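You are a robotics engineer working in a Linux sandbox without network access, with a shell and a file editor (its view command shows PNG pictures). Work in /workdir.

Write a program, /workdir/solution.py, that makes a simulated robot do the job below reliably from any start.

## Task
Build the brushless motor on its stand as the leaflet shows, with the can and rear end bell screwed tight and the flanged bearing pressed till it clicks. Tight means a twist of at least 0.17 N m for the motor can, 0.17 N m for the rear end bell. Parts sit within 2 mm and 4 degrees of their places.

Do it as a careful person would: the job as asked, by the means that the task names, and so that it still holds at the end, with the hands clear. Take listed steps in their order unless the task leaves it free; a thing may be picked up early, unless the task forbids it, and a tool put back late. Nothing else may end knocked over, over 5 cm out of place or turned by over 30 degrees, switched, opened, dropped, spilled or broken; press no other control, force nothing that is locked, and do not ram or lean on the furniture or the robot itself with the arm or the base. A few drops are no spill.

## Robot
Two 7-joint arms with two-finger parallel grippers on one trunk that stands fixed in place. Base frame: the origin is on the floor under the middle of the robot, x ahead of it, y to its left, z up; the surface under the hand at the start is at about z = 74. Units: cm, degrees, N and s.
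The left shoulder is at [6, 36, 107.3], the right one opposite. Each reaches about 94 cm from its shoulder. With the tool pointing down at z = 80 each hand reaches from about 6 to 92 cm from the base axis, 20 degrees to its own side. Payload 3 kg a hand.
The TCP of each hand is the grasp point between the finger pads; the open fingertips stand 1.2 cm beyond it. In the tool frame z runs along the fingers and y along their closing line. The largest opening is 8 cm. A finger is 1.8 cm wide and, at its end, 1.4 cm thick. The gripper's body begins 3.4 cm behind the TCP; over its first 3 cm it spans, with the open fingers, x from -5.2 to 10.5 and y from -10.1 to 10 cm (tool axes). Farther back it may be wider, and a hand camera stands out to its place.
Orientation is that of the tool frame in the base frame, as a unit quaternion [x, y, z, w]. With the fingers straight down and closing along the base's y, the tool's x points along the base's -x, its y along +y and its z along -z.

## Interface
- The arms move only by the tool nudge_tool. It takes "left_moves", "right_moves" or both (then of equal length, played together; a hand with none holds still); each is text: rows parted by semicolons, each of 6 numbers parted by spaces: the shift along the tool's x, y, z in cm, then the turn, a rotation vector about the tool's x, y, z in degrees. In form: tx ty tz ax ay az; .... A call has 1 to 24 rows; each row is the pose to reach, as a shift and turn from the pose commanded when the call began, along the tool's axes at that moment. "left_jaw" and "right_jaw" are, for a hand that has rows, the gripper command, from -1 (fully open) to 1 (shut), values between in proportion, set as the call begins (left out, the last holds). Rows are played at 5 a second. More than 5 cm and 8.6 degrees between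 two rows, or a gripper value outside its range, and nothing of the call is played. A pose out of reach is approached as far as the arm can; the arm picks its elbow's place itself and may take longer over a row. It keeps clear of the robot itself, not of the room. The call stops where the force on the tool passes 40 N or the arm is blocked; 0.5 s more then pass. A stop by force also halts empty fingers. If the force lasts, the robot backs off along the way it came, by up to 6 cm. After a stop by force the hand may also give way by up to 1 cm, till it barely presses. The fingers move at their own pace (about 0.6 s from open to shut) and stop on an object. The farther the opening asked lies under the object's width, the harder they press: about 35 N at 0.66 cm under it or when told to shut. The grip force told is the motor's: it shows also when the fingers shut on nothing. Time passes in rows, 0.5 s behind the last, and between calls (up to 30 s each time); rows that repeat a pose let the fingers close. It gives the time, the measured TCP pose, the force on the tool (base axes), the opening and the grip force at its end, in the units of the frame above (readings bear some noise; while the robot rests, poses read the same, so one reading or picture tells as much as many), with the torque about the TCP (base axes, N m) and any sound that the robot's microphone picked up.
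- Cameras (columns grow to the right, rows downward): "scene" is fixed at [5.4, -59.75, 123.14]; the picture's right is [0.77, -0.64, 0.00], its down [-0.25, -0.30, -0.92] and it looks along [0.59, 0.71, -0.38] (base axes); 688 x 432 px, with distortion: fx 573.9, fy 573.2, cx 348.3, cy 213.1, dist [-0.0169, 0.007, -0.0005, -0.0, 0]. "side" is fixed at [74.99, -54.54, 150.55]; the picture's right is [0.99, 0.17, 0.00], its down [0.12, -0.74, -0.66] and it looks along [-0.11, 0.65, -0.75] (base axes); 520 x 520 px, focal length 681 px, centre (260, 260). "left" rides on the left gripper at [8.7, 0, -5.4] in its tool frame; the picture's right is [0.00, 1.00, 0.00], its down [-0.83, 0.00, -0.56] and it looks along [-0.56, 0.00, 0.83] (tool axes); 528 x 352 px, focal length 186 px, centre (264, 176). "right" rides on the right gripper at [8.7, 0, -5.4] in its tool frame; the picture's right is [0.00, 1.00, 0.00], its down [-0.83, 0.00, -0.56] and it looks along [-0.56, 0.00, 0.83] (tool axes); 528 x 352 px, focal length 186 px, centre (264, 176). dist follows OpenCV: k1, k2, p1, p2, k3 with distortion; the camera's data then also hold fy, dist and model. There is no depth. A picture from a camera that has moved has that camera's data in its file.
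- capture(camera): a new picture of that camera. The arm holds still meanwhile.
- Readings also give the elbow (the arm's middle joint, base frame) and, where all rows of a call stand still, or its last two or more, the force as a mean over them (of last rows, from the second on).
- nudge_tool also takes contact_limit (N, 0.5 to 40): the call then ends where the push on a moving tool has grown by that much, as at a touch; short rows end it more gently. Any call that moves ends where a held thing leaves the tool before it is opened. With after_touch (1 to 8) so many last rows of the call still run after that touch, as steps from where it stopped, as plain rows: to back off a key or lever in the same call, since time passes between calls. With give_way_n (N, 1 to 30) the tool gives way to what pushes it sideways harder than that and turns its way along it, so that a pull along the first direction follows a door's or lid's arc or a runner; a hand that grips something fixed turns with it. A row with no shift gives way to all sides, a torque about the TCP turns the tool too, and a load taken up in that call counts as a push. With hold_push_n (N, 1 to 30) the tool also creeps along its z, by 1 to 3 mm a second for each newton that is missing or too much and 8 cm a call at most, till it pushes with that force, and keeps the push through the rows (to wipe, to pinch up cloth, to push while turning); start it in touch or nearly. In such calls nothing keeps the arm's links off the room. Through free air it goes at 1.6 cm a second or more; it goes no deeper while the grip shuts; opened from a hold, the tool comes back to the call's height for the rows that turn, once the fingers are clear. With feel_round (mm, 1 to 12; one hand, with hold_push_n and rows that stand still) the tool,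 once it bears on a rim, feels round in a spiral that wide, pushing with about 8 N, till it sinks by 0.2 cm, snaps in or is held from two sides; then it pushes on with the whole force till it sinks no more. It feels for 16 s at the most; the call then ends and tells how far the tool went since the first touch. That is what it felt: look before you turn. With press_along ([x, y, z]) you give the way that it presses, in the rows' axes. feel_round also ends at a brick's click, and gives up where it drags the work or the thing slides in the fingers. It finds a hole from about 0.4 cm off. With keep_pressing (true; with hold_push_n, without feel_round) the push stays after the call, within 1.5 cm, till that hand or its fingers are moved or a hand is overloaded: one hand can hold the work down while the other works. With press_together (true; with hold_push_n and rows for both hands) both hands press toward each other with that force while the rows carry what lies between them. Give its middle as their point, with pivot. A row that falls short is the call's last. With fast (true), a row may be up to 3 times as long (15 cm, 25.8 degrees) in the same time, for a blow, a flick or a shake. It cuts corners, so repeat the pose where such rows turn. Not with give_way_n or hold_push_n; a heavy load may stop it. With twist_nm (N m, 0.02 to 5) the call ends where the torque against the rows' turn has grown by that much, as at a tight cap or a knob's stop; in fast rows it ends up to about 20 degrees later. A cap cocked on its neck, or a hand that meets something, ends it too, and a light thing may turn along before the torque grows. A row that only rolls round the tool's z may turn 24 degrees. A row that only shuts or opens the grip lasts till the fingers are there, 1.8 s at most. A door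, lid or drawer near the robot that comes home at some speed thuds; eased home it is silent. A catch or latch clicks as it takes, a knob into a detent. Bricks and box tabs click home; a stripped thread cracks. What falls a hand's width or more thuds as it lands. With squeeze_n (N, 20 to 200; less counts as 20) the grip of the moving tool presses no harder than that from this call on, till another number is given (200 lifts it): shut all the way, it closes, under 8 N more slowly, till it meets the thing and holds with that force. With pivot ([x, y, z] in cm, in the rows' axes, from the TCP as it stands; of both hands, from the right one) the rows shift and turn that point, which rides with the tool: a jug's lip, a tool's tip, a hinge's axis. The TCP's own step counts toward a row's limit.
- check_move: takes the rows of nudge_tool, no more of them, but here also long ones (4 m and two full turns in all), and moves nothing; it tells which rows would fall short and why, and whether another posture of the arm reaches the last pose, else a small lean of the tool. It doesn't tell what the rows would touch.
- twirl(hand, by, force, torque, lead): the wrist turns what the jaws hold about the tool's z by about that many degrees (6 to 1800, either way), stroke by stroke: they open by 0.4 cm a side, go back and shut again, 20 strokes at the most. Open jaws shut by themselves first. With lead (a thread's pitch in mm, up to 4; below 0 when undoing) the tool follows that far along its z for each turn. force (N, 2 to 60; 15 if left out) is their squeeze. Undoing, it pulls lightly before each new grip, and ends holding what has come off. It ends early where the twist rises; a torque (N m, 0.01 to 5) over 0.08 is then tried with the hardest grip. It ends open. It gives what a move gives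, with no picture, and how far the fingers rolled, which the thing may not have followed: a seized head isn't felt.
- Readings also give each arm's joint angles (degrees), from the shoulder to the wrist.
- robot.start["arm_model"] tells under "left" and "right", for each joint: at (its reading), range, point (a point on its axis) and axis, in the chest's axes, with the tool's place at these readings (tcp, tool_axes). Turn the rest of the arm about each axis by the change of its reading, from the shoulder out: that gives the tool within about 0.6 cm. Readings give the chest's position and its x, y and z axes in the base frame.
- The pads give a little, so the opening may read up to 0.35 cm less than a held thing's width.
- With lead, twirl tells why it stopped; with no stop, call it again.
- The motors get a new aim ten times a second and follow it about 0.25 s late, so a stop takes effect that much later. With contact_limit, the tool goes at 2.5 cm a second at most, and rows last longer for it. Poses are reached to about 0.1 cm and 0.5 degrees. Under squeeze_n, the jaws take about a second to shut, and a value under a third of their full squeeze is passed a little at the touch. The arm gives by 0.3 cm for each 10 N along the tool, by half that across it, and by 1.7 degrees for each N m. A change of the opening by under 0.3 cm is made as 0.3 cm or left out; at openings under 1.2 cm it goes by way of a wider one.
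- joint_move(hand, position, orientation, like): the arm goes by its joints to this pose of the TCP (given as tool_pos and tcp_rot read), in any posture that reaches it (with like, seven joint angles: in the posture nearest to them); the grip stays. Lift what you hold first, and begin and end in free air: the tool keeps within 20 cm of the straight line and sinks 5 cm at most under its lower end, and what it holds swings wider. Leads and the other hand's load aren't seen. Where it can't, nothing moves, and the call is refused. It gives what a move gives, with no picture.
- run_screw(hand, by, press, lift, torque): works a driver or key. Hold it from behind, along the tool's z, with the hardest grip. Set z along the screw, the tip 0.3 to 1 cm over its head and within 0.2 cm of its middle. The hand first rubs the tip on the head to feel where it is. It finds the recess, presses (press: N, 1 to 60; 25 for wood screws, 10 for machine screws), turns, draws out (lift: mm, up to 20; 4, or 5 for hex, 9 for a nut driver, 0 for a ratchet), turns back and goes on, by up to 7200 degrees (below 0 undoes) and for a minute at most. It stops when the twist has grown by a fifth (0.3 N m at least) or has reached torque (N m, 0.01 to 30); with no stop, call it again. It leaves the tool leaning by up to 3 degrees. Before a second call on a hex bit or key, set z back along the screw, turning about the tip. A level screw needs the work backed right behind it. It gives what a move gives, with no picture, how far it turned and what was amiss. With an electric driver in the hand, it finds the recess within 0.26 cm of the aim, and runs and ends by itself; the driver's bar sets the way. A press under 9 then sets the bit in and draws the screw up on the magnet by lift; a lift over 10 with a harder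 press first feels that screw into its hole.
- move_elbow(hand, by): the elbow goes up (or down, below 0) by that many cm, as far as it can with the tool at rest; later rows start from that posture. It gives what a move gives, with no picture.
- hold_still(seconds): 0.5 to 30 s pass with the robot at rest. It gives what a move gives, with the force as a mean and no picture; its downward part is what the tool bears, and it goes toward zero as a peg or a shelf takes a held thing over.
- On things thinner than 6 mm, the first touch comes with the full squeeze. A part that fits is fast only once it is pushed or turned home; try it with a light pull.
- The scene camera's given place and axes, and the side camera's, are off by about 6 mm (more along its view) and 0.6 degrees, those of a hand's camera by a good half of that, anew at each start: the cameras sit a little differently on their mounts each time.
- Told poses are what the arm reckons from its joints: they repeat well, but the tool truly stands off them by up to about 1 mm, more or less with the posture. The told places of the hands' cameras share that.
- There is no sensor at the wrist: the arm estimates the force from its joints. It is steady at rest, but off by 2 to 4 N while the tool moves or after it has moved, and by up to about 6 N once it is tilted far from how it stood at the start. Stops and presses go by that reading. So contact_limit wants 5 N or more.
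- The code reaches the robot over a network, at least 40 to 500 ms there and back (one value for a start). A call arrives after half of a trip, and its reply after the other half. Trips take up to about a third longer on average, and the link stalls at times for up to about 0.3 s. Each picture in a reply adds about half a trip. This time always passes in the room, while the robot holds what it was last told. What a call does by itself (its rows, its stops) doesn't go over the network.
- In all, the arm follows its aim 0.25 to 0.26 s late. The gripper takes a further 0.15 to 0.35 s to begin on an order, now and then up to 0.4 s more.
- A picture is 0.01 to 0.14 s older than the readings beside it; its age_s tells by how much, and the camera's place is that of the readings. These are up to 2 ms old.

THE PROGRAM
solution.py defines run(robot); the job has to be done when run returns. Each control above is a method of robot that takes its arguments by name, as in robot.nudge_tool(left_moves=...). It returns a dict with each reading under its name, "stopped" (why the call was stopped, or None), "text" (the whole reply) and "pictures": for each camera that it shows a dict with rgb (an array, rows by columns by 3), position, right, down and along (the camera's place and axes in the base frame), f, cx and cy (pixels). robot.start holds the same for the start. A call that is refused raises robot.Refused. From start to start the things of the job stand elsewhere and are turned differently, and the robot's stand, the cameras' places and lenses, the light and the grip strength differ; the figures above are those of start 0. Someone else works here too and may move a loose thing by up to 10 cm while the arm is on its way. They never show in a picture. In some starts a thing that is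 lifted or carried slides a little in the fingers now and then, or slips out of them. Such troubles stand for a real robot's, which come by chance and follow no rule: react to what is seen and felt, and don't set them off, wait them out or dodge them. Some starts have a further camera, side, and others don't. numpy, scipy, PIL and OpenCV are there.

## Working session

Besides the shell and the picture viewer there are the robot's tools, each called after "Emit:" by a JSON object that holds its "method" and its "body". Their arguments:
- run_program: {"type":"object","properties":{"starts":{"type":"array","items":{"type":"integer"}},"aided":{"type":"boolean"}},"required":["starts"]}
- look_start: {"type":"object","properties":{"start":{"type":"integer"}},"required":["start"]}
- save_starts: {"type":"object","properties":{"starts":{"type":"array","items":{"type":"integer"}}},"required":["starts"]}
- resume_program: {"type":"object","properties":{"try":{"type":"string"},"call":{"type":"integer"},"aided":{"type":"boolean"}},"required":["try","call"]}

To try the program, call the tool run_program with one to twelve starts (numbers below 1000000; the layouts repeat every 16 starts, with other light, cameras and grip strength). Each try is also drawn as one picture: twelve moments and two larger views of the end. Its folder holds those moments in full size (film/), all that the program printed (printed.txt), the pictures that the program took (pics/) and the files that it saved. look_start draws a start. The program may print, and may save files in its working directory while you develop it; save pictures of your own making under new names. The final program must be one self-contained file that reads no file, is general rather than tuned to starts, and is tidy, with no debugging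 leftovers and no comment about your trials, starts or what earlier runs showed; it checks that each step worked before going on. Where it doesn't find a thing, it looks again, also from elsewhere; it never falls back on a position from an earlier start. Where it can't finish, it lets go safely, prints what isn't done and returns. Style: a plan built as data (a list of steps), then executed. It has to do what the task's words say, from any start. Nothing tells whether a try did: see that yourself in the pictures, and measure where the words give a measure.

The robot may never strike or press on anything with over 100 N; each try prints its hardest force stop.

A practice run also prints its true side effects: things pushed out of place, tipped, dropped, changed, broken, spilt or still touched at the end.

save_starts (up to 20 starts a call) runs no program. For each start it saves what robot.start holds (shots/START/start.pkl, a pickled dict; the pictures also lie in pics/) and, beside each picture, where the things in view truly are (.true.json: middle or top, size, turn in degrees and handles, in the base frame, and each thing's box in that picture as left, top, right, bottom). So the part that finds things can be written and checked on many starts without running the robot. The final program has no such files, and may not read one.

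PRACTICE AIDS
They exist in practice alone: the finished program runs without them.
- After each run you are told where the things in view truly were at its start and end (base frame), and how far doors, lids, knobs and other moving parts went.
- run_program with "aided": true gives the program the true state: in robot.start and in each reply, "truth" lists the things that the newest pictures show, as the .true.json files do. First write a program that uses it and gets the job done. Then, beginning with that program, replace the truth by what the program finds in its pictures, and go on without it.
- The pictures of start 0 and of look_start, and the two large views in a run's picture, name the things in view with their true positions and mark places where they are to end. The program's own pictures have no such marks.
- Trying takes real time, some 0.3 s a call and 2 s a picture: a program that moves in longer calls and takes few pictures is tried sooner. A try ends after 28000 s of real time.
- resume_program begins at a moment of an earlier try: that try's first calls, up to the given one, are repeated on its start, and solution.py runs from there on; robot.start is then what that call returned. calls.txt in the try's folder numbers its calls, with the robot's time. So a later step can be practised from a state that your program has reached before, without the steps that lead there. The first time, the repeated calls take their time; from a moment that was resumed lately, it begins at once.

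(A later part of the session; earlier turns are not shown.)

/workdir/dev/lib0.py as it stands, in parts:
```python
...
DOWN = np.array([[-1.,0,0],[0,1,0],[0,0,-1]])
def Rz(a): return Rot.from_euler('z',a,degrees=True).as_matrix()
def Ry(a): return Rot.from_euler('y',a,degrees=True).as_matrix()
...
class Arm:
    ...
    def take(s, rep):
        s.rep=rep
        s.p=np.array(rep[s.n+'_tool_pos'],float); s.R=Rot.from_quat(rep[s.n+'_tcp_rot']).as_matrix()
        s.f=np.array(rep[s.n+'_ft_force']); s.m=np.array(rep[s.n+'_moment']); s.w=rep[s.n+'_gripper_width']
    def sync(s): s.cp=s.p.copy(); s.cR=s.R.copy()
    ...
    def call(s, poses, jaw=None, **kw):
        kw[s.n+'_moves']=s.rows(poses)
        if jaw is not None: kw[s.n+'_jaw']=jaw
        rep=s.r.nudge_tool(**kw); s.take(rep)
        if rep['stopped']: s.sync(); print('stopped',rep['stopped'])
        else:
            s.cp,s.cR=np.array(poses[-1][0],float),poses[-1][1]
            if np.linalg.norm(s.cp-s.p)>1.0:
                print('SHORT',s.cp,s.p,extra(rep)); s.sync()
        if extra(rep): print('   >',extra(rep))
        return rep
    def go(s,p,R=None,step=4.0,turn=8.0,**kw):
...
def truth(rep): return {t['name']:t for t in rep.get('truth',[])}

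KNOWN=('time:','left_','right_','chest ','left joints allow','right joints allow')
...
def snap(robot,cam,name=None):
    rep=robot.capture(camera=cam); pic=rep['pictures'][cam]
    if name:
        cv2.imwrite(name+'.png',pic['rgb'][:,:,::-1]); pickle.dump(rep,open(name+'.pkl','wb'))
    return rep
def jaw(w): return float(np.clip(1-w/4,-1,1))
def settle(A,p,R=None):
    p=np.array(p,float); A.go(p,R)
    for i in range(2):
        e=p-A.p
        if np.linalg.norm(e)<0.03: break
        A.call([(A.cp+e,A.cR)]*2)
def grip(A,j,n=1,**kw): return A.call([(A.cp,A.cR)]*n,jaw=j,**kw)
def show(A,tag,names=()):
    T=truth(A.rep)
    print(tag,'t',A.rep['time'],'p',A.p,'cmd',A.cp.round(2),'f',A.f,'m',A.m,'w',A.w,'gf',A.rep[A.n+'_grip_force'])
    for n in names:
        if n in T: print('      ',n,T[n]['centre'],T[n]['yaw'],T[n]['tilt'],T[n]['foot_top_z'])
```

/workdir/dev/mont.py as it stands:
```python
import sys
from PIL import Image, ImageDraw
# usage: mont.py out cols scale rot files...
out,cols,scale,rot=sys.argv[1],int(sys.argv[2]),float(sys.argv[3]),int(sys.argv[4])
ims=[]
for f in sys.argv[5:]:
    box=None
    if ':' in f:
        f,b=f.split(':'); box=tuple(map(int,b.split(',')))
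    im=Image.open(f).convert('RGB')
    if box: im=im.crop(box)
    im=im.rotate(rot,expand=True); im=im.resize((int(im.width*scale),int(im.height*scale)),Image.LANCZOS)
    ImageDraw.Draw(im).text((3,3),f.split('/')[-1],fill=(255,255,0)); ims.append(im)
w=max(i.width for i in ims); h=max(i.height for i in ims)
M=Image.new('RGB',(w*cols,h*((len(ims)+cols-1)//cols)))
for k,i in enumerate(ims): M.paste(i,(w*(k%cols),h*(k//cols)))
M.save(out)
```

View /workdir/v/a.png

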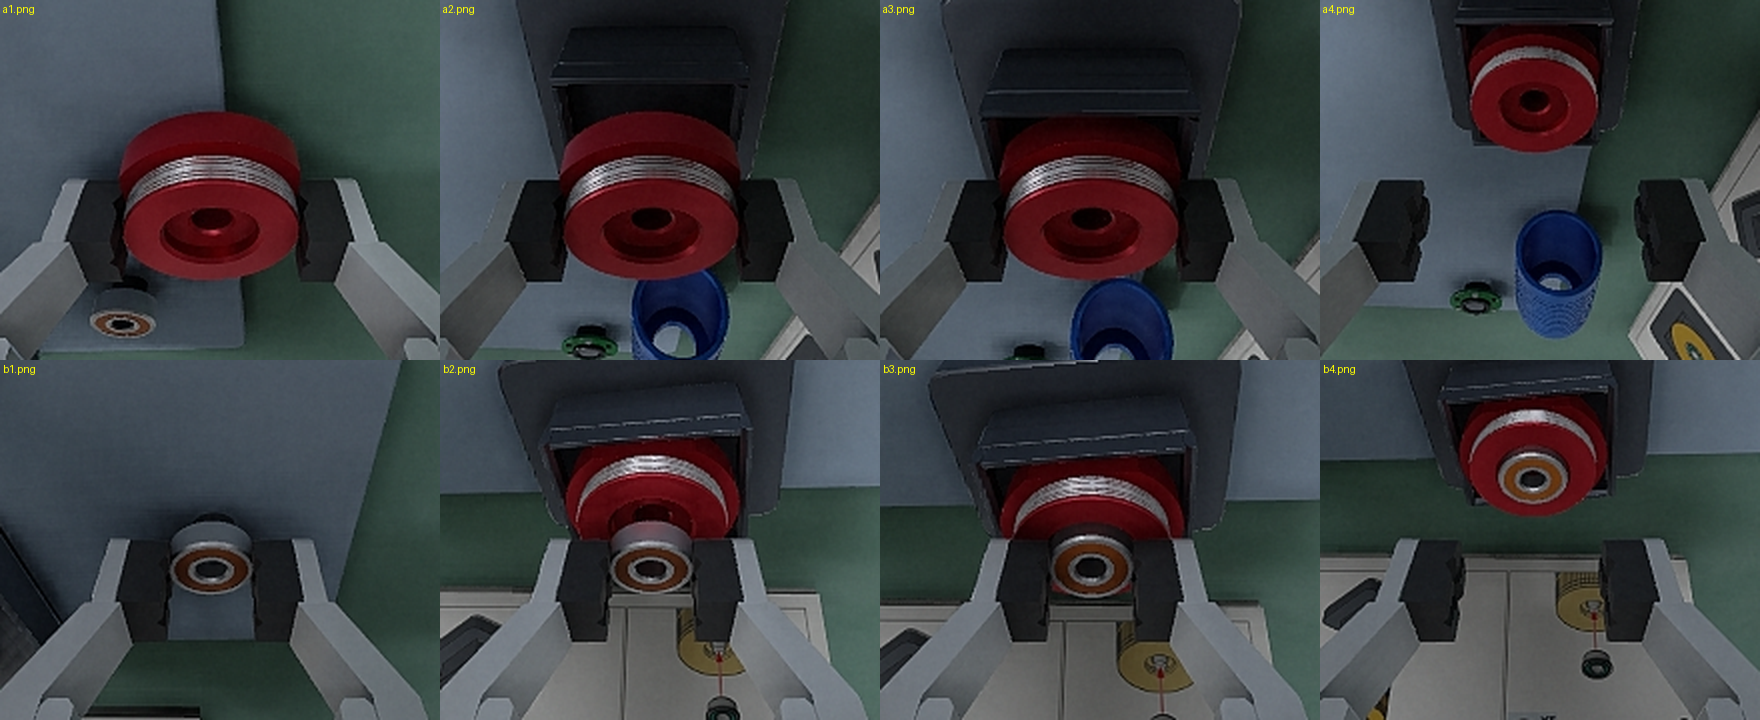

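```bash
cd /workdir && cat >> dev/lib0.py <<'EOF'
_log=open('log.txt','w')
def print(*a): _log.write(' '.join(str(x) for x in a)+'\n'); _log.flush()
def extra(rep): return ' | '.join(l for l in rep['text'].split('\n') if not l.startswith(KNOWN)).replace('the commanded pose now lies on the row\'s line, as far along as the tool got','').replace('the force on the tool changed by as much as was asked','TOUCH')
EOF
sed -i "s/s.sync(); print('stopped',rep\['stopped'\])/s.sync()/" dev/lib0.py
cat > dev/e4.py <<'EOF'
def run(robot):
    L=Arm(robot,'left'); R=Arm(robot,'right')
    S=np.array([58.1,0.6,0])
    N=('large bearing',)
    R.go([S[0],S[1],82],jaw=1); grip(R,1)
    R.go(R.cp-[0,0,1.4],step=0.2,contact_limit=15); show(R,'press',N)
    R.go([S[0],S[1],90])
    N=('large bearing','rotor')
    B=np.array([45.5,3.1])
    R.go([B[0],B[1],90],DOWN,jaw=jaw(4.5))
    settle(R,[B[0],B[1],82.0]); snap(robot,'right','c0'); show(R,'at rotor',N)
    grip(R,1,squeeze_n=30); snap(robot,'right','c1'); show(R,'gripped',N)
    R.go([B[0],B[1],88.5]); show(R,'lifted',N)
    R.go([S[0],S[1],88.5])
    settle(R,[S[0],S[1],87.6]); snap(robot,'right','c2'); show(R,'above',N)
    R.go(R.cp-[0,0,4.5],step=0.25,contact_limit=6); snap(robot,'right','c3'); show(R,'down',N)
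    grip(R,jaw(3.5)); show(R,'open',N)
    R.go(R.cp+[0,0,6]); snap(robot,'right','c4'); show(R,'up',N)
    N=('rotor','stator')
    B=np.array([39.0,-12.6])
    R.go([S[0],S[1],95]); R.go([B[0],B[1],90],DOWN,jaw=jaw(6))
    settle(R,[B[0],B[1],79.0]); show(R,'at stator',N)
    grip(R,1,squeeze_n=30); snap(robot,'right','d1'); show(R,'gripped',N)
    R.go([B[0],B[1],93]); R.go([S[0],S[1],93])
    settle(R,[S[0],S[1],91.5]); snap(robot,'right','d2'); show(R,'above',N)
    for k in range(4):
        rep=R.go(R.cp-[0,0,2.2],step=0.25,contact_limit=6); show(R,'down',N)
        if rep['stopped']: break
    snap(robot,'right','d3')
    grip(R,jaw(5.5)); show(R,'open',N)
    R.go(R.cp+[0,0,6]); snap(robot,'right','d4'); show(R,'up',N)
EOF
cat dev/lib0.py dev/e4.py > solution.py
```

```text
(no output)
```

Emit:
{"method": "resume_program", "body": {"try": "004_start1", "call": 37, "aided": true}}

```text
start 1: the program ran to its end; ended at 88 s after 42 calls; force stops 0; side effects: none; picture: runs/005_start1/film.png
truly, at the start (base frame, cm): motor stand middle [58.1, 0.6, 76.7], turned 95.0 degrees; front end bell middle [48.9, 14.2, 75.6], turned 177.0 degrees; large bearing middle [54.9, 10.7, 75.7], turned -89.0 degrees; rotor middle [45.5, 3.1, 79.8], turned -89.0 degrees; stator middle [39.0, -12.6, 77.2], turned 52.0 degrees; sensor board middle [55.5, -23.3, 75.9], turned -89.0 degrees; motor can middle [60.4, -15.4, 77.3], turned -1.0 degrees; rear end bell middle [38.7, -21.2, 75.7], turned -127.0 degrees; flanged bearing middle [46.0, -23.4, 75.7], turned -89.0 degrees; blue parts board middle [47.7, -6.4, 75.6], turned -89.0 degrees; motor leaflet middle [79.5, -11.4, 87.3], turned -91.0 degrees
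truly, at the end (base frame, cm): motor stand middle [58.1, 0.6, 76.7], turned 95.0 degrees; front end bell middle [58.1, 0.6, 78.8], turned 95.0 degrees; large bearing middle [58.1, 0.6, 79.5], turned -90.0 degrees; rotor middle [58.2, 0.6, 81.6], turned -89.0 degrees; stator middle [58.1, 0.6, 82.0], turned 52.0 degrees; sensor board middle [55.5, -23.3, 75.9], turned -89.0 degrees; motor can middle [60.7, -15.4, 77.3], turned 3.0 degrees; rear end bell middle [38.7, -21.2, 75.7], turned -127.0 degrees; flanged bearing middle [46.0, -23.4, 75.7], turned -89.0 degrees; blue parts board middle [47.7, -6.4, 75.6], turned -89.0 degrees; motor leaflet middle [79.5, -11.4, 87.3], turned -91.0 degrees
```

```bash
cd /workdir; P=$(ls -d runs/* | tail -1); echo $P; cat $P/log.txt; python3 dev/mont.py v/a.png 4 1.7 0 $(for k in c1 c2 c3 c4 d1 d2 d3 d4; do echo $P/$k.png:134,100,394,352; done); tail -1 $P/calls.txt
```

```text
runs/005_start1
press t 44.4 p [58.09  0.63 81.15] cmd [58.1  0.6 80.6] f [ 0.7 -1.5  9.8] m [-0.05  0.19  0.  ] w 0.0 gf 0.1
       large bearing [58.1, 0.6, 79.5] -90.0 0 [79.2, 79.9]
at rotor t 49.9 p [45.53  3.09 81.99] cmd [45.59  3.13 81.97] f [ 3.5  0.3 -0.4] m [-0.14  0.36  0.02] w 4.55 gf 0.0
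       large bearing [58.1, 0.5, 79.5] -90.0 0 [79.2, 79.9]
       rotor [45.5, 3.1, 79.8] -89.0 0 [74.8, 84.8]
gripped t 52.2 p [45.52  3.09 82.  ] cmd [45.59  3.13 81.97] f [ 3.4  0.1 -0.5] m [-0.13  0.34 -0.01] w 2.26 gf 26.4
       large bearing [58.1, 0.5, 79.5] -90.0 0 [79.2, 79.9]
       rotor [45.5, 3.0, 79.8] -89.0 0 [74.8, 84.8]
lifted t 53.3 p [45.5   3.06 88.51] cmd [45.5  3.1 88.5] f [ 1.7  0.7 -3.4] m [-0.13  0.21 -0.07] w 2.26 gf 26.6
       large bearing [58.1, 0.5, 79.5] -90.0 0 [79.2, 79.9]
       rotor [45.5, 3.0, 86.3] -89.0 0 [81.3, 91.3]
above t 57.4 p [58.11  0.67 87.55] cmd [58.19  0.65 87.53] f [ 0.7 -2.1 -3.6] m [ 0.1   0.13 -0.04] w 2.26 gf 26.3
       large bearing [58.1, 0.5, 79.5] -90.0 0 [79.2, 79.9]
       rotor [58.1, 0.6, 85.3] -89.0 0 [80.3, 90.4]
   > stopped in row 17 (right hand): TOUCH; 
down t 61.5 p [58.14  0.65 83.78] cmd [58.14  0.65 83.78] f [ 1.3  0.5 -1.7] m [-0.08  0.2  -0.06] w 2.26 gf 26.7
       large bearing [58.1, 0.6, 79.5] -90.0 0 [79.2, 79.9]
       rotor [58.2, 0.6, 81.6] -89.0 0 [76.6, 86.6]
open t 62.7 p [58.14  0.65 83.78] cmd [58.14  0.65 83.78] f [ 1.6  0.7 -1.8] m [-0.06  0.19 -0.07] w 3.46 gf 0.0
       large bearing [58.1, 0.6, 79.5] -90.0 0 [79.2, 79.9]
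       rotor [58.2, 0.6, 81.6] -89.0 0 [76.6, 86.6]
up t 63.7 p [58.1   0.61 89.71] cmd [58.14  0.65 89.78] f [ 0.7 -1.2 -2.8] m [ 0.06 -0.01  0.02] w 3.46 gf 0.1
       large bearing [58.1, 0.6, 79.5] -90.0 0 [79.2, 79.9]
       rotor [58.2, 0.6, 81.6] -89.0 0 [76.6, 86.6]
at stator t 68.9 p [ 39.02 -12.59  79.02] cmd [ 38.93 -12.48  79.01] f [ 0.3 -1.1  0.5] m [ 0.03  0.   -0.12] w 5.95 gf 0.0
       rotor [58.2, 0.6, 81.6] -89.0 0 [76.6, 86.6]
       stator [39.0, -12.6, 77.2] 52.0 0 [74.8, 79.6]
gripped t 71.0 p [ 38.97 -12.58  79.01] cmd [ 38.93 -12.48  79.01] f [ 1.7 -0.6  0. ] m [-0.09  0.12 -0.1 ] w 3.98 gf 25.9
       rotor [58.2, 0.6, 81.6] -89.0 0 [76.6, 86.6]
       stator [38.9, -12.6, 77.2] 52.0 0 [74.8, 79.6]
above t 76.9 p [58.05  0.63 91.52] cmd [58.05  0.66 91.48] f [ 2.8 -0.6 -3.1] m [ 0.02  0.29 -0.15] w 3.98 gf 26.7
       rotor [58.2, 0.6, 81.6] -89.0 0 [76.6, 86.6]
       stator [58.0, 0.6, 89.7] 52.0 0 [87.3, 92.1]
down t 79.4 p [58.1   0.62 89.31] cmd [58.05  0.66 89.28] f [ 1.3 -0.4 -3.4] m [-0.09  0.12  0.03] w 3.98 gf 25.7
       rotor [58.2, 0.6, 81.6] -89.0 0 [76.6, 86.6]
       stator [58.1, 0.6, 87.5] 52.0 0 [85.1, 89.9]
down t 81.7 p [58.08  0.66 87.09] cmd [58.05  0.66 87.08] f [ 1.4  0.6 -2.3] m [-0.12  0.03  0.06] w 3.98 gf 26.5
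       rotor [58.2, 0.6, 81.6] -89.0 0 [76.6, 86.6]
       stator [58.1, 0.6, 85.3] 52.0 0 [82.9, 87.7]
down t 84.1 p [58.1   0.63 84.86] cmd [58.05  0.66 84.88] f [ 1.8  1.4 -3.6] m [-0.21  0.26  0.  ] w 3.98 gf 26.2
       rotor [58.2, 0.6, 81.6] -89.0 0 [76.6, 86.6]
       stator [58.1, 0.6, 83.0] 52.0 0 [80.6, 85.4]
   > stopped in row 7 (right hand): TOUCH; 
down t 86.0 p [58.1   0.66 83.82] cmd [58.1   0.66 83.82] f [ 0.6 -0.5 -4.3] m [-0.07  0.07 -0.04] w 3.98 gf 27.0
       rotor [58.2, 0.6, 81.6] -89.0 0 [76.6, 86.6]
       stator [58.1, 0.6, 82.0] 52.0 0 [79.6, 84.4]
open t 87.3 p [58.12  0.66 83.83] cmd [58.1   0.66 83.82] f [ 0.6 -0.3 -1.3] m [-0.07  0.06 -0.04] w 5.49 gf 0.0
       rotor [58.2, 0.6, 81.6] -89.0 0 [76.6, 86.6]
       stator [58.1, 0.6, 82.0] 52.0 0 [79.6, 84.4]
up t 88.4 p [58.05  0.63 89.81] cmd [58.1   0.66 89.82] f [ 2.5  0.3 -0.7] m [-0.05  0.25 -0.09] w 5.49 gf 0.1
       rotor [58.2, 0.6, 81.6] -89.0 0 [76.6, 86.6]
       stator [58.1, 0.6, 82.0] 52.0 0 [79.6, 84.4]
79 88.4 s capture
```

View /workdir/v/a.png

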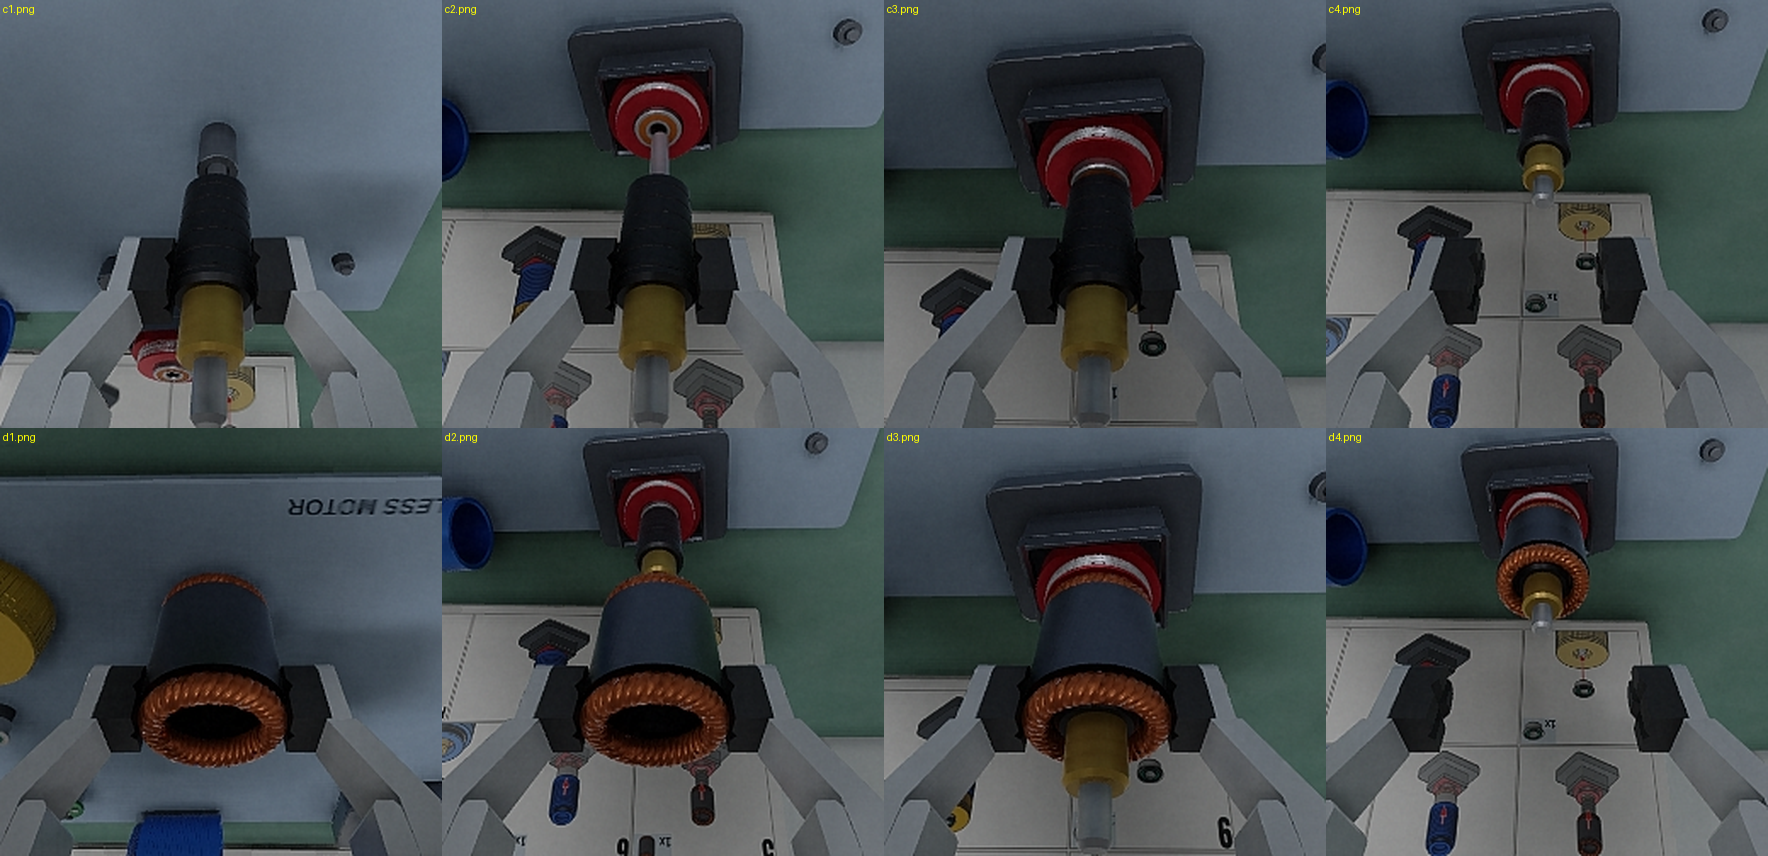

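```bash
cd /workdir && cat > dev/e5.py <<'EOF'
def run(robot):
    L=Arm(robot,'left'); R=Arm(robot,'right')
    S=np.array([58.1,0.6,0])
    N=('motor can','motor stand','front end bell')
    R.go([S[0],S[1],95])
    C=np.array([60.7,-15.4,77.3]); ax=Rz(3)@np.array([0,-1,0])
    # camera toward the narrow end (down at the pick)
    base=Rz(93)@DOWN
    print(base[:,0],ax)
    Rp=Rot.from_rotvec(np.cross([0,0,1],ax)*np.radians(25)).as_matrix()@base
    g=C+ax*0.5+np.array([0,0,0.4])
    R.go(g-Rp[:,2]*12,Rp,jaw=-1); snap(robot,'right','e0')
    R.go(g-Rp[:,2]*3); R.go(g,contact_limit=8); show(R,'at can',N)
    grip(R,1,squeeze_n=40); show(R,'gripped',N); snap(robot,'right','e1'); snap(robot,'scene','e1s')
    R.go(R.cp+[0,0,13]); show(R,'lifted',N)
    Q=Rot.from_rotvec(np.cross(ax,[0,0,1])*np.pi/2).as_matrix()
    P=np.array([50,-10,74.8+3.15])
    off=Q@(g-C); Rq=Q@Rp
    print('Rq',Rq.round(2))
    turn=Rz(150)
    Rq=turn@Rq; off=turn@off
    Rq=Rz(30)@Ry(-65)@DOWN; off=Rq@Rp.T@(g-C)
    R.go([50,-10,94],Rz(30)@DOWN)
    R.go(P+off+[0,0,10],Rq); show(R,'turned',N)
    R.go(P+off+[0,0,1]); snap(robot,'scene','e2s')
    R.go(R.cp-[0,0,1.5],step=0.25,contact_limit=6); show(R,'down',N); snap(robot,'scene','e3s')
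    grip(R,-1); show(R,'open',N)
    R.go(R.cp-Rq[:,2]*4+[0,0,4]); R.go([P[0],P[1],92],DOWN); rep=snap(robot,'right','e4'); show(R,'up',N)
    P=np.array(truth(rep)['motor can']['centre'])
    settle(R,[P[0],P[1],80.0]); grip(R,1,squeeze_n=30); snap(robot,'right','e5'); show(R,'gripped',N)
    R.go([P[0],P[1],93]); R.go([S[0],S[1],93]); settle(R,[S[0],S[1],92]); snap(robot,'right','e6'); show(R,'above',N)
    for k in range(4):
        rep=R.go(R.cp-[0,0,2.5],step=0.25,contact_limit=6); show(R,'down',N)
        if rep['stopped']: break
    snap(robot,'right','e7')
EOF
cat dev/lib0.py dev/e5.py > solution.py
```

```text
(no output)
```

Emit:
{"method": "resume_program", "body": {"try": "005_start1", "call": 79, "aided": true}}

```text
start 1: the program ran to its end; ended at 129 s after 33 calls; force stops 0; side effects: motor rotor is still touched; picture: runs/006_start1/film.png
truly, at the start (base frame, cm): motor stand middle [58.1, 0.6, 76.7], turned 95.0 degrees; front end bell middle [48.9, 14.2, 75.6], turned 177.0 degrees; large bearing middle [54.9, 10.7, 75.7], turned -89.0 degrees; rotor middle [45.5, 3.1, 79.8], turned -89.0 degrees; stator middle [39.0, -12.6, 77.2], turned 52.0 degrees; sensor board middle [55.5, -23.3, 75.9], turned -89.0 degrees; motor can middle [60.4, -15.4, 77.3], turned -1.0 degrees; rear end bell middle [38.7, -21.2, 75.7], turned -127.0 degrees; flanged bearing middle [46.0, -23.4, 75.7], turned -89.0 degrees; blue parts board middle [47.7, -6.4, 75.6], turned -89.0 degrees; motor leaflet middle [79.5, -11.4, 87.3], turned -91.0 degrees
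truly, at the end (base frame, cm): motor stand middle [58.1, 0.6, 76.7], turned 95.0 degrees; front end bell middle [58.1, 0.6, 78.8], turned 95.0 degrees; large bearing middle [58.1, 0.6, 79.5], turned -90.0 degrees; rotor middle [58.2, 0.6, 81.6], turned -89.0 degrees; stator middle [58.1, 0.6, 82.0], turned 52.0 degrees; sensor board middle [55.5, -23.3, 75.9], turned -89.0 degrees; motor can middle [52.4, -8.8, 77.3], turned -90.0 degrees; rear end bell middle [38.7, -21.2, 75.7], turned -127.0 degrees; flanged bearing middle [46.0, -23.4, 75.7], turned -89.0 degrees; blue parts board middle [47.7, -6.4, 75.6], turned -89.0 degrees; motor leaflet middle [79.5, -11.4, 87.3], turned -91.0 degrees
```

```bash
cd /workdir; P=$(ls -d runs/* | tail -1); echo $P; grep -v "motor stand \[58.1, 0.6, 76.7\] 95\|front end bell \[58.1, 0.6, 78.8\] 95" $P/log.txt; python3 dev/mont.py v/a.png 3 1 0 $(for k in e1s e2s e3s e1 e5 e7; do echo $P/$k.png; done); tail -1 $P/calls.txt
```

```text
runs/006_start1
[ 0.05233596 -0.99862953  0.        ] [ 0.05233596 -0.99862953  0.        ]
at can t 95.6 p [ 60.69 -15.96  77.71] cmd [ 60.73 -15.9   77.7 ] f [ 1.7 -1.9 -1. ] m [ 0.05  0.1  -0.03] w 7.98 gf 0.0
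       motor can [60.7, -15.4, 77.3] 3.0 90 [74.5, 80.1]
gripped t 97.3 p [ 60.69 -15.91  77.74] cmd [ 60.73 -15.9   77.7 ] f [ 1.8 -2.2 -0.9] m [ 0.05  0.19 -0.08] w 4.91 gf 44.3
       motor can [60.6, -15.4, 77.3] 3.0 90 [74.5, 80.1]
lifted t 98.8 p [ 60.66 -15.91  90.73] cmd [ 60.73 -15.9   90.7 ] f [ 1.9  0.8 -4.7] m [0.09 0.04 0.01] w 4.91 gf 44.2
       motor can [60.6, -15.4, 90.2] 3.0 90 [87.4, 93.0]
Rq [[ 0.02 -1.    0.05]
 [-0.42 -0.05 -0.91]
 [ 0.91 -0.   -0.42]]
   > right hand out of reach, approached as far as the arm can: row 9 (row 9: joint 5 at its end (1 is at the shoulder); short by 0.5 cm and 5.0 degrees)
turned t 106.0 p [ 49.48 -10.24  88.52] cmd [ 49.45 -10.32  87.94] f [ 2.5  2.8 -4. ] m [-0.03 -0.05 -0.32] w 4.91 gf 44.0
       motor can [50.1, -9.9, 88.4] -138.0 125 [84.4, 92.5]
SHORT [ 49.44562487 -10.32006863  78.93502397] [ 49.49 -10.26  88.39] right hand out of reach, approached as far as the arm can: row 1 (row 1: joint 5 at its end (1 is at the shoulder); short by 2.9 cm and 0.0 degrees)
   > right hand out of reach, approached as far as the arm can: row 1 (row 1: joint 5 at its end (1 is at the shoulder); short by 2.9 cm and 0.0 degrees)
SHORT [ 49.49 -10.26  86.89] [ 49.51 -10.2   88.2 ] right hand out of reach, approached as far as the arm can: row 2 (row 2: joint 5 at its end (1 is at the shoulder); short by 0.3 cm and 0.0 degrees)
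   > right hand out of reach, approached as far as the arm can: row 2 (row 2: joint 5 at its end (1 is at the shoulder); short by 0.3 cm and 0.0 degrees)
down t 107.8 p [ 49.51 -10.2   88.2 ] cmd [ 49.51 -10.2   88.2 ] f [ 2.8  0.  -0.4] m [-0.11  0.22  0.  ] w 4.91 gf 43.8
       motor can [50.1, -9.9, 88.1] -138.0 125 [84.0, 92.2]
   > heard: thud
open t 109.0 p [ 49.51 -10.2   88.21] cmd [ 49.51 -10.2   88.2 ] f [2.7 0.  0.6] m [-0.11  0.22 -0.01] w 8.01 gf 0.1
       motor can [51.9, -8.8, 77.3] -60.0 90 [74.5, 80.1]
up t 112.4 p [49.99 -9.94 92.04] cmd [ 50. -10.  92.] f [ 1.5 -0.2 -0.3] m [-0.02  0.15 -0.03] w 8.01 gf 0.0
       motor can [51.9, -8.8, 77.3] -60.0 90 [74.5, 80.1]
   > stopped in row 1 (right hand): the held thing left the tool; the commanded pose is now the measured one
gripped t 118.6 p [52.08 -8.58 81.03] cmd [52.08 -8.58 81.03] f [ 0.7 -0.8  4.4] m [-0.03  0.19  0.02] w 0.34 gf 0.4
       motor can [52.4, -8.6, 77.3] -91.0 90 [74.6, 80.0]
above t 123.7 p [58.09  0.59 91.96] cmd [58.06  0.55 92.26] f [ 1.8  0.2 -1.2] m [-0.1   0.08  0.02] w 0.0 gf 30.0
       motor can [52.4, -8.8, 77.3] -90.0 90 [74.4, 80.2]
down t 126.4 p [58.1   0.56 89.5 ] cmd [58.06  0.55 89.76] f [ 2.8 -0.3 -1.5] m [-0.1   0.29  0.03] w 0.0 gf 29.8
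       motor can [52.4, -8.8, 77.3] -90.0 90 [74.4, 80.2]
   > stopped in row 9 (right hand): TOUCH; 
down t 128.9 p [58.04  0.63 87.86] cmd [58.04  0.63 87.86] f [ 0.9 -0.7 -1. ] m [ 0.04  0.15 -0.04] w 0.0 gf 29.7
       motor can [52.4, -8.8, 77.3] -90.0 90 [74.4, 80.2]
112 128.9 s capture
```

View /workdir/v/a.png

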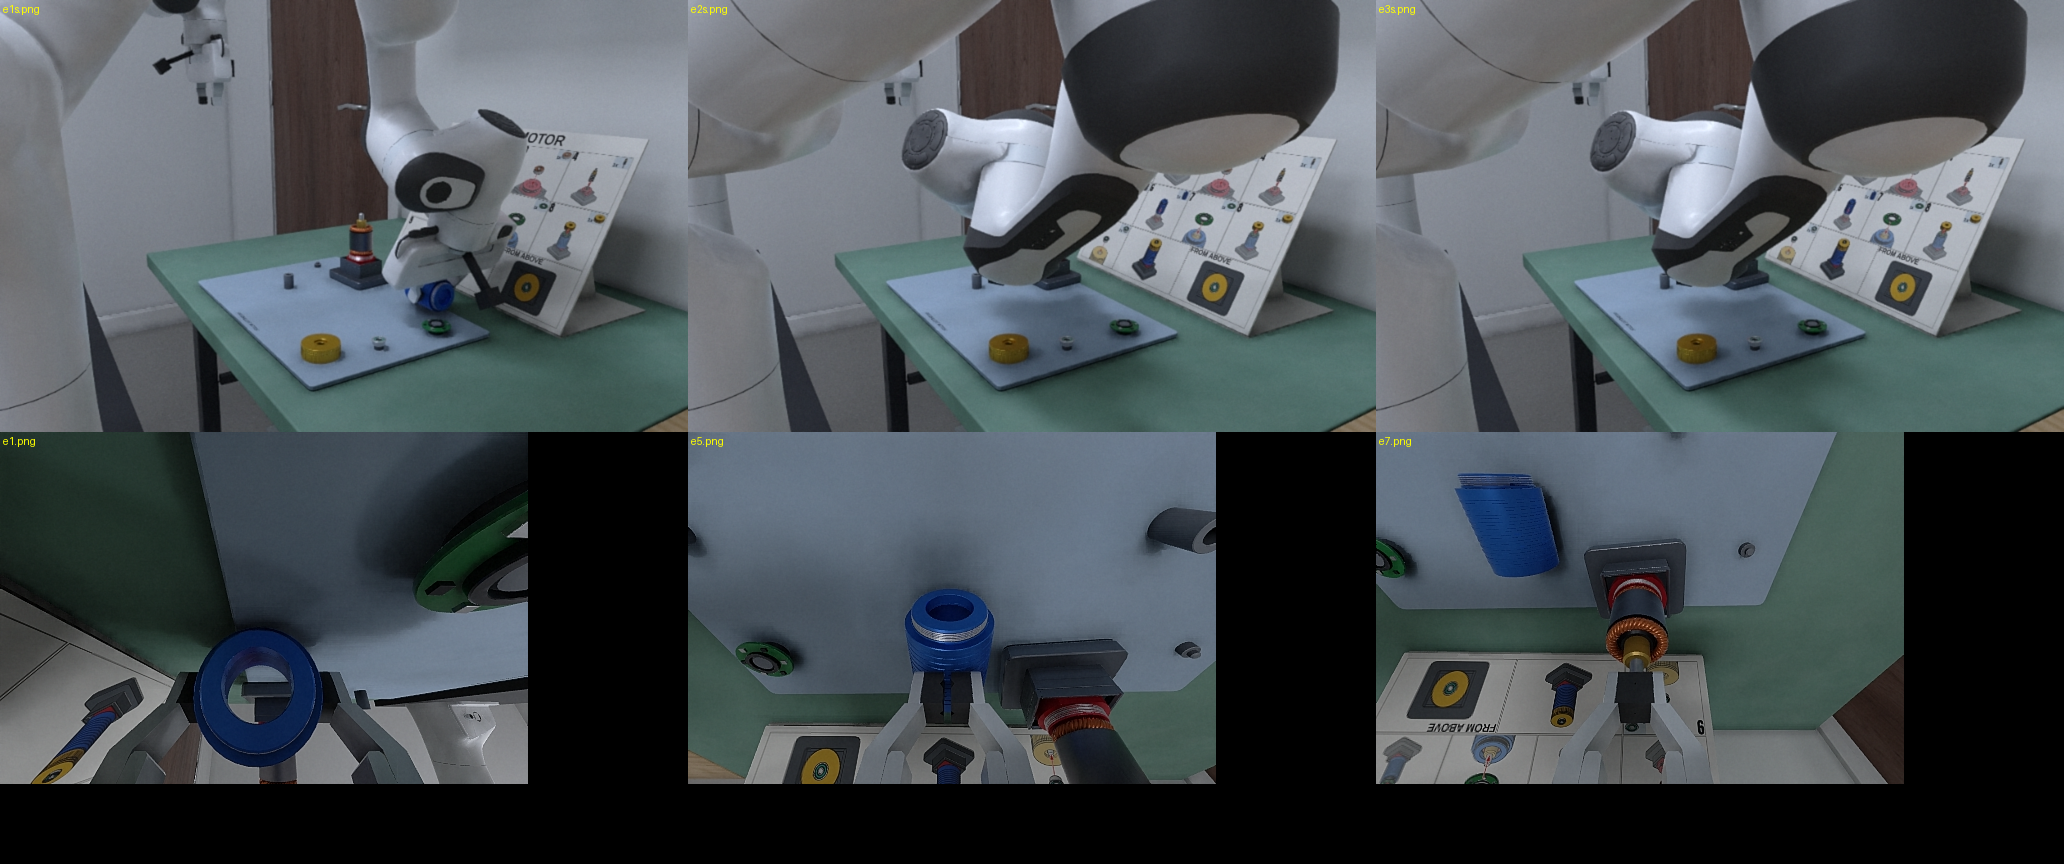

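```bash
cd /workdir && cat > dev/e5.py <<'EOF'
def run(robot):
    L=Arm(robot,'left'); R=Arm(robot,'right')
    S=np.array([58.1,0.6,0])
    N=('motor can','motor stand','front end bell')
    R.go([S[0],S[1],95])
    C=np.array([60.7,-15.4,77.3]); ax=Rz(3)@np.array([0,-1,0])
    Rp=Rz(-87)@Ry(45)@DOWN
    print(Rp.round(2),ax)
    g=C+ax*1.5+np.array([0,0,0.2])
    R.go(g-Rp[:,2]*8+[0,0,8],Rp,jaw=-1); print(R.rep['right_joint angles'])
    R.go(g-Rp[:,2]*3); R.go(g,contact_limit=8); show(R,'at can',N); print(R.rep['right_joint angles'])
    grip(R,1,squeeze_n=40); show(R,'gripped',N); snap(robot,'right','e1'); snap(robot,'scene','e1s')
    R.go(R.cp+[0,0,13]); show(R,'lifted',N)
    P=np.array([52,-11,74.8+3.15])
    Rq=Rz(-30)@Ry(-45)@DOWN; off=Rq@Rp.T@(g-C); print(off, Rq@Rp.T@ax)
    R.go(P+off+[0,0,10],Rq); show(R,'turned',N); print(R.rep['right_joint angles'])
    R.go(P+off+[0,0,1])
    R.go(R.cp-[0,0,1.5],step=0.25,contact_limit=6); show(R,'down',N); snap(robot,'scene','e3s'); print(R.rep['right_joint angles'])
    grip(R,-1); show(R,'open',N)
    R.go(R.cp-Rq[:,2]*4+[0,0,4]); R.go([P[0],P[1],92],DOWN); rep=snap(robot,'right','e4'); show(R,'up',N)
    P=np.array(truth(rep)['motor can']['centre'])
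    settle(R,[P[0],P[1],80.0]); grip(R,1,squeeze_n=30); snap(robot,'right','e5'); show(R,'gripped',N)
    R.go([P[0],P[1],93]); R.go([S[0],S[1],93]); settle(R,[S[0],S[1],92]); snap(robot,'right','e6'); show(R,'above',N)
    for k in range(4):
        rep=R.go(R.cp-[0,0,2.5],step=0.25,contact_limit=6); show(R,'down',N)
        if rep['stopped']: break
    snap(robot,'right','e7')
    for k in range(5):
        rep=robot.twirl(hand='right',by=180,force=20,torque=0.05,lead=1.0); R.take(rep); R.sync(); print(extra(rep)); show(R,'twirl',N)
    snap(robot,'right','e8')
EOF
cat dev/lib0.py dev/e5.py > solution.py
```

```text
(no output)
```

Emit:
{"method": "resume_program", "body": {"try": "005_start1", "call": 79, "aided": true}}

```text
start 1: the program ran to its end; ended at 329 s after 38 calls; force stops 0; side effects: none; picture: runs/007_start1/film.png
truly, at the start (base frame, cm): motor stand middle [58.1, 0.6, 76.7], turned 95.0 degrees; front end bell middle [48.9, 14.2, 75.6], turned 177.0 degrees; large bearing middle [54.9, 10.7, 75.7], turned -89.0 degrees; rotor middle [45.5, 3.1, 79.8], turned -89.0 degrees; stator middle [39.0, -12.6, 77.2], turned 52.0 degrees; sensor board middle [55.5, -23.3, 75.9], turned -89.0 degrees; motor can middle [60.4, -15.4, 77.3], turned -1.0 degrees; rear end bell middle [38.7, -21.2, 75.7], turned -127.0 degrees; flanged bearing middle [46.0, -23.4, 75.7], turned -89.0 degrees; blue parts board middle [47.7, -6.4, 75.6], turned -89.0 degrees; motor leaflet middle [79.5, -11.4, 87.3], turned -91.0 degrees
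truly, at the end (base frame, cm): motor stand middle [58.1, 0.6, 76.7], turned 95.0 degrees; front end bell middle [58.1, 0.6, 78.8], turned 93.0 degrees; rotor middle [58.1, 0.6, 81.6], turned -92.0 degrees; stator middle [58.1, 0.6, 82.0], turned 48.0 degrees; sensor board middle [55.5, -23.3, 75.9], turned -89.0 degrees; motor can middle [58.1, 0.6, 82.1], turned 63.0 degrees; rear end bell middle [38.7, -21.2, 75.7], turned -127.0 degrees; flanged bearing middle [46.0, -23.4, 75.7], turned -89.0 degrees; blue parts board middle [47.7, -6.4, 75.6], turned -89.0 degrees; motor leaflet middle [79.5, -11.4, 87.3], turned -91.0 degrees
```

```bash
cd /workdir; P=$(ls -d runs/* | tail -1); echo $P; grep -v "motor stand \[58.1, 0.6, 76.7\] 95\|front end bell \[58.1, 0.6, 78.8\] 95" $P/log.txt; python3 dev/mont.py v/a.png 3 1 0 $(for k in e1s e3s e1 e5 e7 e8; do echo $P/$k.png; done); tail -8 $P/calls.txt
```

```text
runs/007_start1
[[-0.04  1.   -0.04]
 [ 0.71  0.05  0.71]
 [ 0.71  0.   -0.71]] [ 0.05233596 -0.99862953  0.        ]
[4.6, 19.5, -1.8, 121.2, 58.3, 57.4, 49.0]
at can t 95.8 p [ 60.74 -16.92  77.52] cmd [ 60.78 -16.9   77.5 ] f [ 1.5  0.1 -1.5] m [-0.02  0.09 -0.09] w 7.98 gf 0.1
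       motor can [60.7, -15.4, 77.3] 3.0 90 [74.5, 80.1]
[6.9, 37.3, 3.7, 115.6, 69.2, 45.9, 38.4]
gripped t 97.5 p [ 60.72 -16.92  77.54] cmd [ 60.78 -16.9   77.5 ] f [ 2.4  0.7 -1.2] m [-0.08  0.18 -0.17] w 4.94 gf 43.8
       motor can [60.6, -15.3, 77.3] 3.0 90 [74.5, 80.1]
lifted t 99.2 p [ 60.67 -16.91  90.53] cmd [ 60.78 -16.9   90.5 ] f [ 1.9  0.6 -2.6] m [ 0.03  0.08 -0.06] w 4.94 gf 43.9
       motor can [60.5, -15.3, 90.3] 3.0 90 [87.5, 93.0]
[-0.17320508  0.1         1.5       ] [-1.75779956e-16  6.45807607e-18  1.00000000e+00]
turned t 102.5 p [ 51.86 -10.89  89.54] cmd [ 51.83 -10.9   89.45] f [ 0.4  1.1 -2.2] m [-0.21  0.07 -0.05] w 4.94 gf 44.1
       motor can [52.1, -11.1, 87.9] 143.0 0 [84.8, 91.1]
[103.8, 29.1, -69.0, 139.7, -50.3, 20.0, 118.2]
   > stopped in row 6 (right hand): TOUCH; 
down t 105.5 p [ 51.74 -10.84  79.56] cmd [ 51.74 -10.84  79.56] f [-0.7  0.6 -0.4] m [-0.04  0.05  0.01] w 4.94 gf 44.3
       motor can [51.9, -11.0, 78.0] 143.0 0 [74.8, 81.1]
[99.0, 52.0, -59.5, 138.2, -27.6, 4.3, 112.2]
open t 106.7 p [ 51.83 -10.89  79.56] cmd [ 51.74 -10.84  79.56] f [-0.6  2.  -2.9] m [-0.24 -0.2  -0.1 ] w 8.01 gf 0.1
       motor can [52.0, -11.1, 77.9] 143.0 0 [74.8, 81.1]
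up t 109.7 p [ 51.95 -11.04  92.  ] cmd [ 52. -11.  92.] f [ 1.4  0.3 -2.4] m [-0.07  0.07 -0.05] w 8.01 gf 0.0
       motor can [52.0, -11.1, 77.9] 143.0 0 [74.8, 81.1]
gripped t 115.7 p [ 51.98 -11.05  79.97] cmd [ 51.94 -11.    80.  ] f [ 2.5 -0.9 -1.6] m [-0.01  0.2  -0.03] w 4.94 gf 26.5
       motor can [52.0, -11.1, 77.9] 143.0 0 [74.8, 81.1]
above t 121.2 p [58.07  0.63 92.01] cmd [58.01  0.61 92.02] f [ 0.9  0.5 -3.1] m [-0.05  0.12 -0.08] w 4.94 gf 26.4
       motor can [58.1, 0.5, 90.0] 143.0 0 [86.8, 93.1]
down t 123.9 p [57.98  0.55 89.52] cmd [58.01  0.61 89.52] f [ 2.2 -0.7 -2. ] m [ 0.07  0.24 -0.02] w 4.94 gf 26.5
       motor can [58.1, 0.5, 87.5] 143.0 0 [84.3, 90.6]
down t 126.5 p [58.07  0.58 87.  ] cmd [58.01  0.61 87.02] f [ 2.2 -0.5 -2.4] m [-0.03  0.23  0.  ] w 4.94 gf 26.6
       motor can [58.1, 0.5, 85.0] 143.0 0 [81.8, 88.1]
down t 129.0 p [58.08  0.59 84.52] cmd [58.01  0.61 84.52] f [ 2.4  0.6 -2.1] m [-0.11  0.33 -0.04] w 4.94 gf 25.8
       motor can [58.1, 0.5, 82.5] 143.0 0 [79.3, 85.6]
       front end bell [58.1, 0.5, 78.8] 96.0 0 [78.0, 79.6]
   > stopped in row 3 (right hand): TOUCH; 
down t 130.2 p [58.05  0.61 84.4 ] cmd [58.05  0.61 84.4 ] f [-0.3  0.9 -1.4] m [-0.23  0.11 -0.08] w 4.94 gf 26.7
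       motor can [58.1, 0.5, 82.4] 143.0 0 [79.2, 85.5]
       front end bell [58.1, 0.5, 78.8] 96.0 0 [78.0, 79.6]
fingers rolled: 180.0 | strokes: 4
twirl t 167.3 p [58.09  0.64 84.35] cmd [58.09  0.64 84.35] f [ 0.5  0.7 -2.1] m [-0.03  0.07 -0.01] w 7.44 gf 0.0
       motor can [58.1, 0.6, 82.3] -37.0 0 [79.2, 85.5]
       front end bell [58.1, 0.6, 78.8] 93.0 0 [78.0, 79.6]
fingers rolled: 81.0 | strokes: 3 | stopped: the twist at the wrist rose to the torque asked for
twirl t 194.3 p [58.12  0.63 84.29] cmd [58.12  0.63 84.29] f [ 2.2 -0.1 -2.7] m [-0.07  0.26 -0.05] w 7.46 gf 0.0
       motor can [58.1, 0.5, 82.3] -118.0 0 [79.1, 85.4]
       front end bell [58.1, 0.5, 78.8] 94.0 0 [78.0, 79.6]
fingers rolled: 180.0 | strokes: 6
twirl t 246.2 p [58.11  0.6  84.26] cmd [58.11  0.6  84.26] f [ 2.  -0.4 -0.9] m [-0.06  0.18 -0.05] w 7.44 gf 0.1
       motor can [58.1, 0.6, 82.2] 63.0 0 [79.1, 85.4]
       front end bell [58.1, 0.6, 78.8] 93.0 0 [78.0, 79.6]
fingers rolled: 180.0 | strokes: 6
twirl t 297.3 p [58.13  0.66 84.25] cmd [58.13  0.66 84.25] f [ 1.5  0.3 -1.4] m [-0.23  0.15  0.06] w 7.44 gf 0.0
       motor can [58.1, 0.6, 82.2] -117.0 0 [79.0, 85.3]
       front end bell [58.1, 0.6, 78.8] 93.0 0 [78.0, 79.6]
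fingers rolled: 180.0 | strokes: 4
twirl t 329.0 p [58.05  0.63 84.18] cmd [58.05  0.63 84.18] f [ 2.  -0.9 -2.1] m [ 0.01  0.15 -0.07] w 7.46 gf 0.0
       motor can [58.1, 0.6, 82.1] 63.0 0 [79.0, 85.3]
       front end bell [58.1, 0.6, 78.8] 93.0 0 [78.0, 79.6]
110 130.2 s nudge_tool
111 130.2 s capture
112 167.3 s twirl
113 194.3 s twirl
114 246.2 s twirl
115 297.3 s twirl
116 329.0 s twirl
117 329.1 s capture
```

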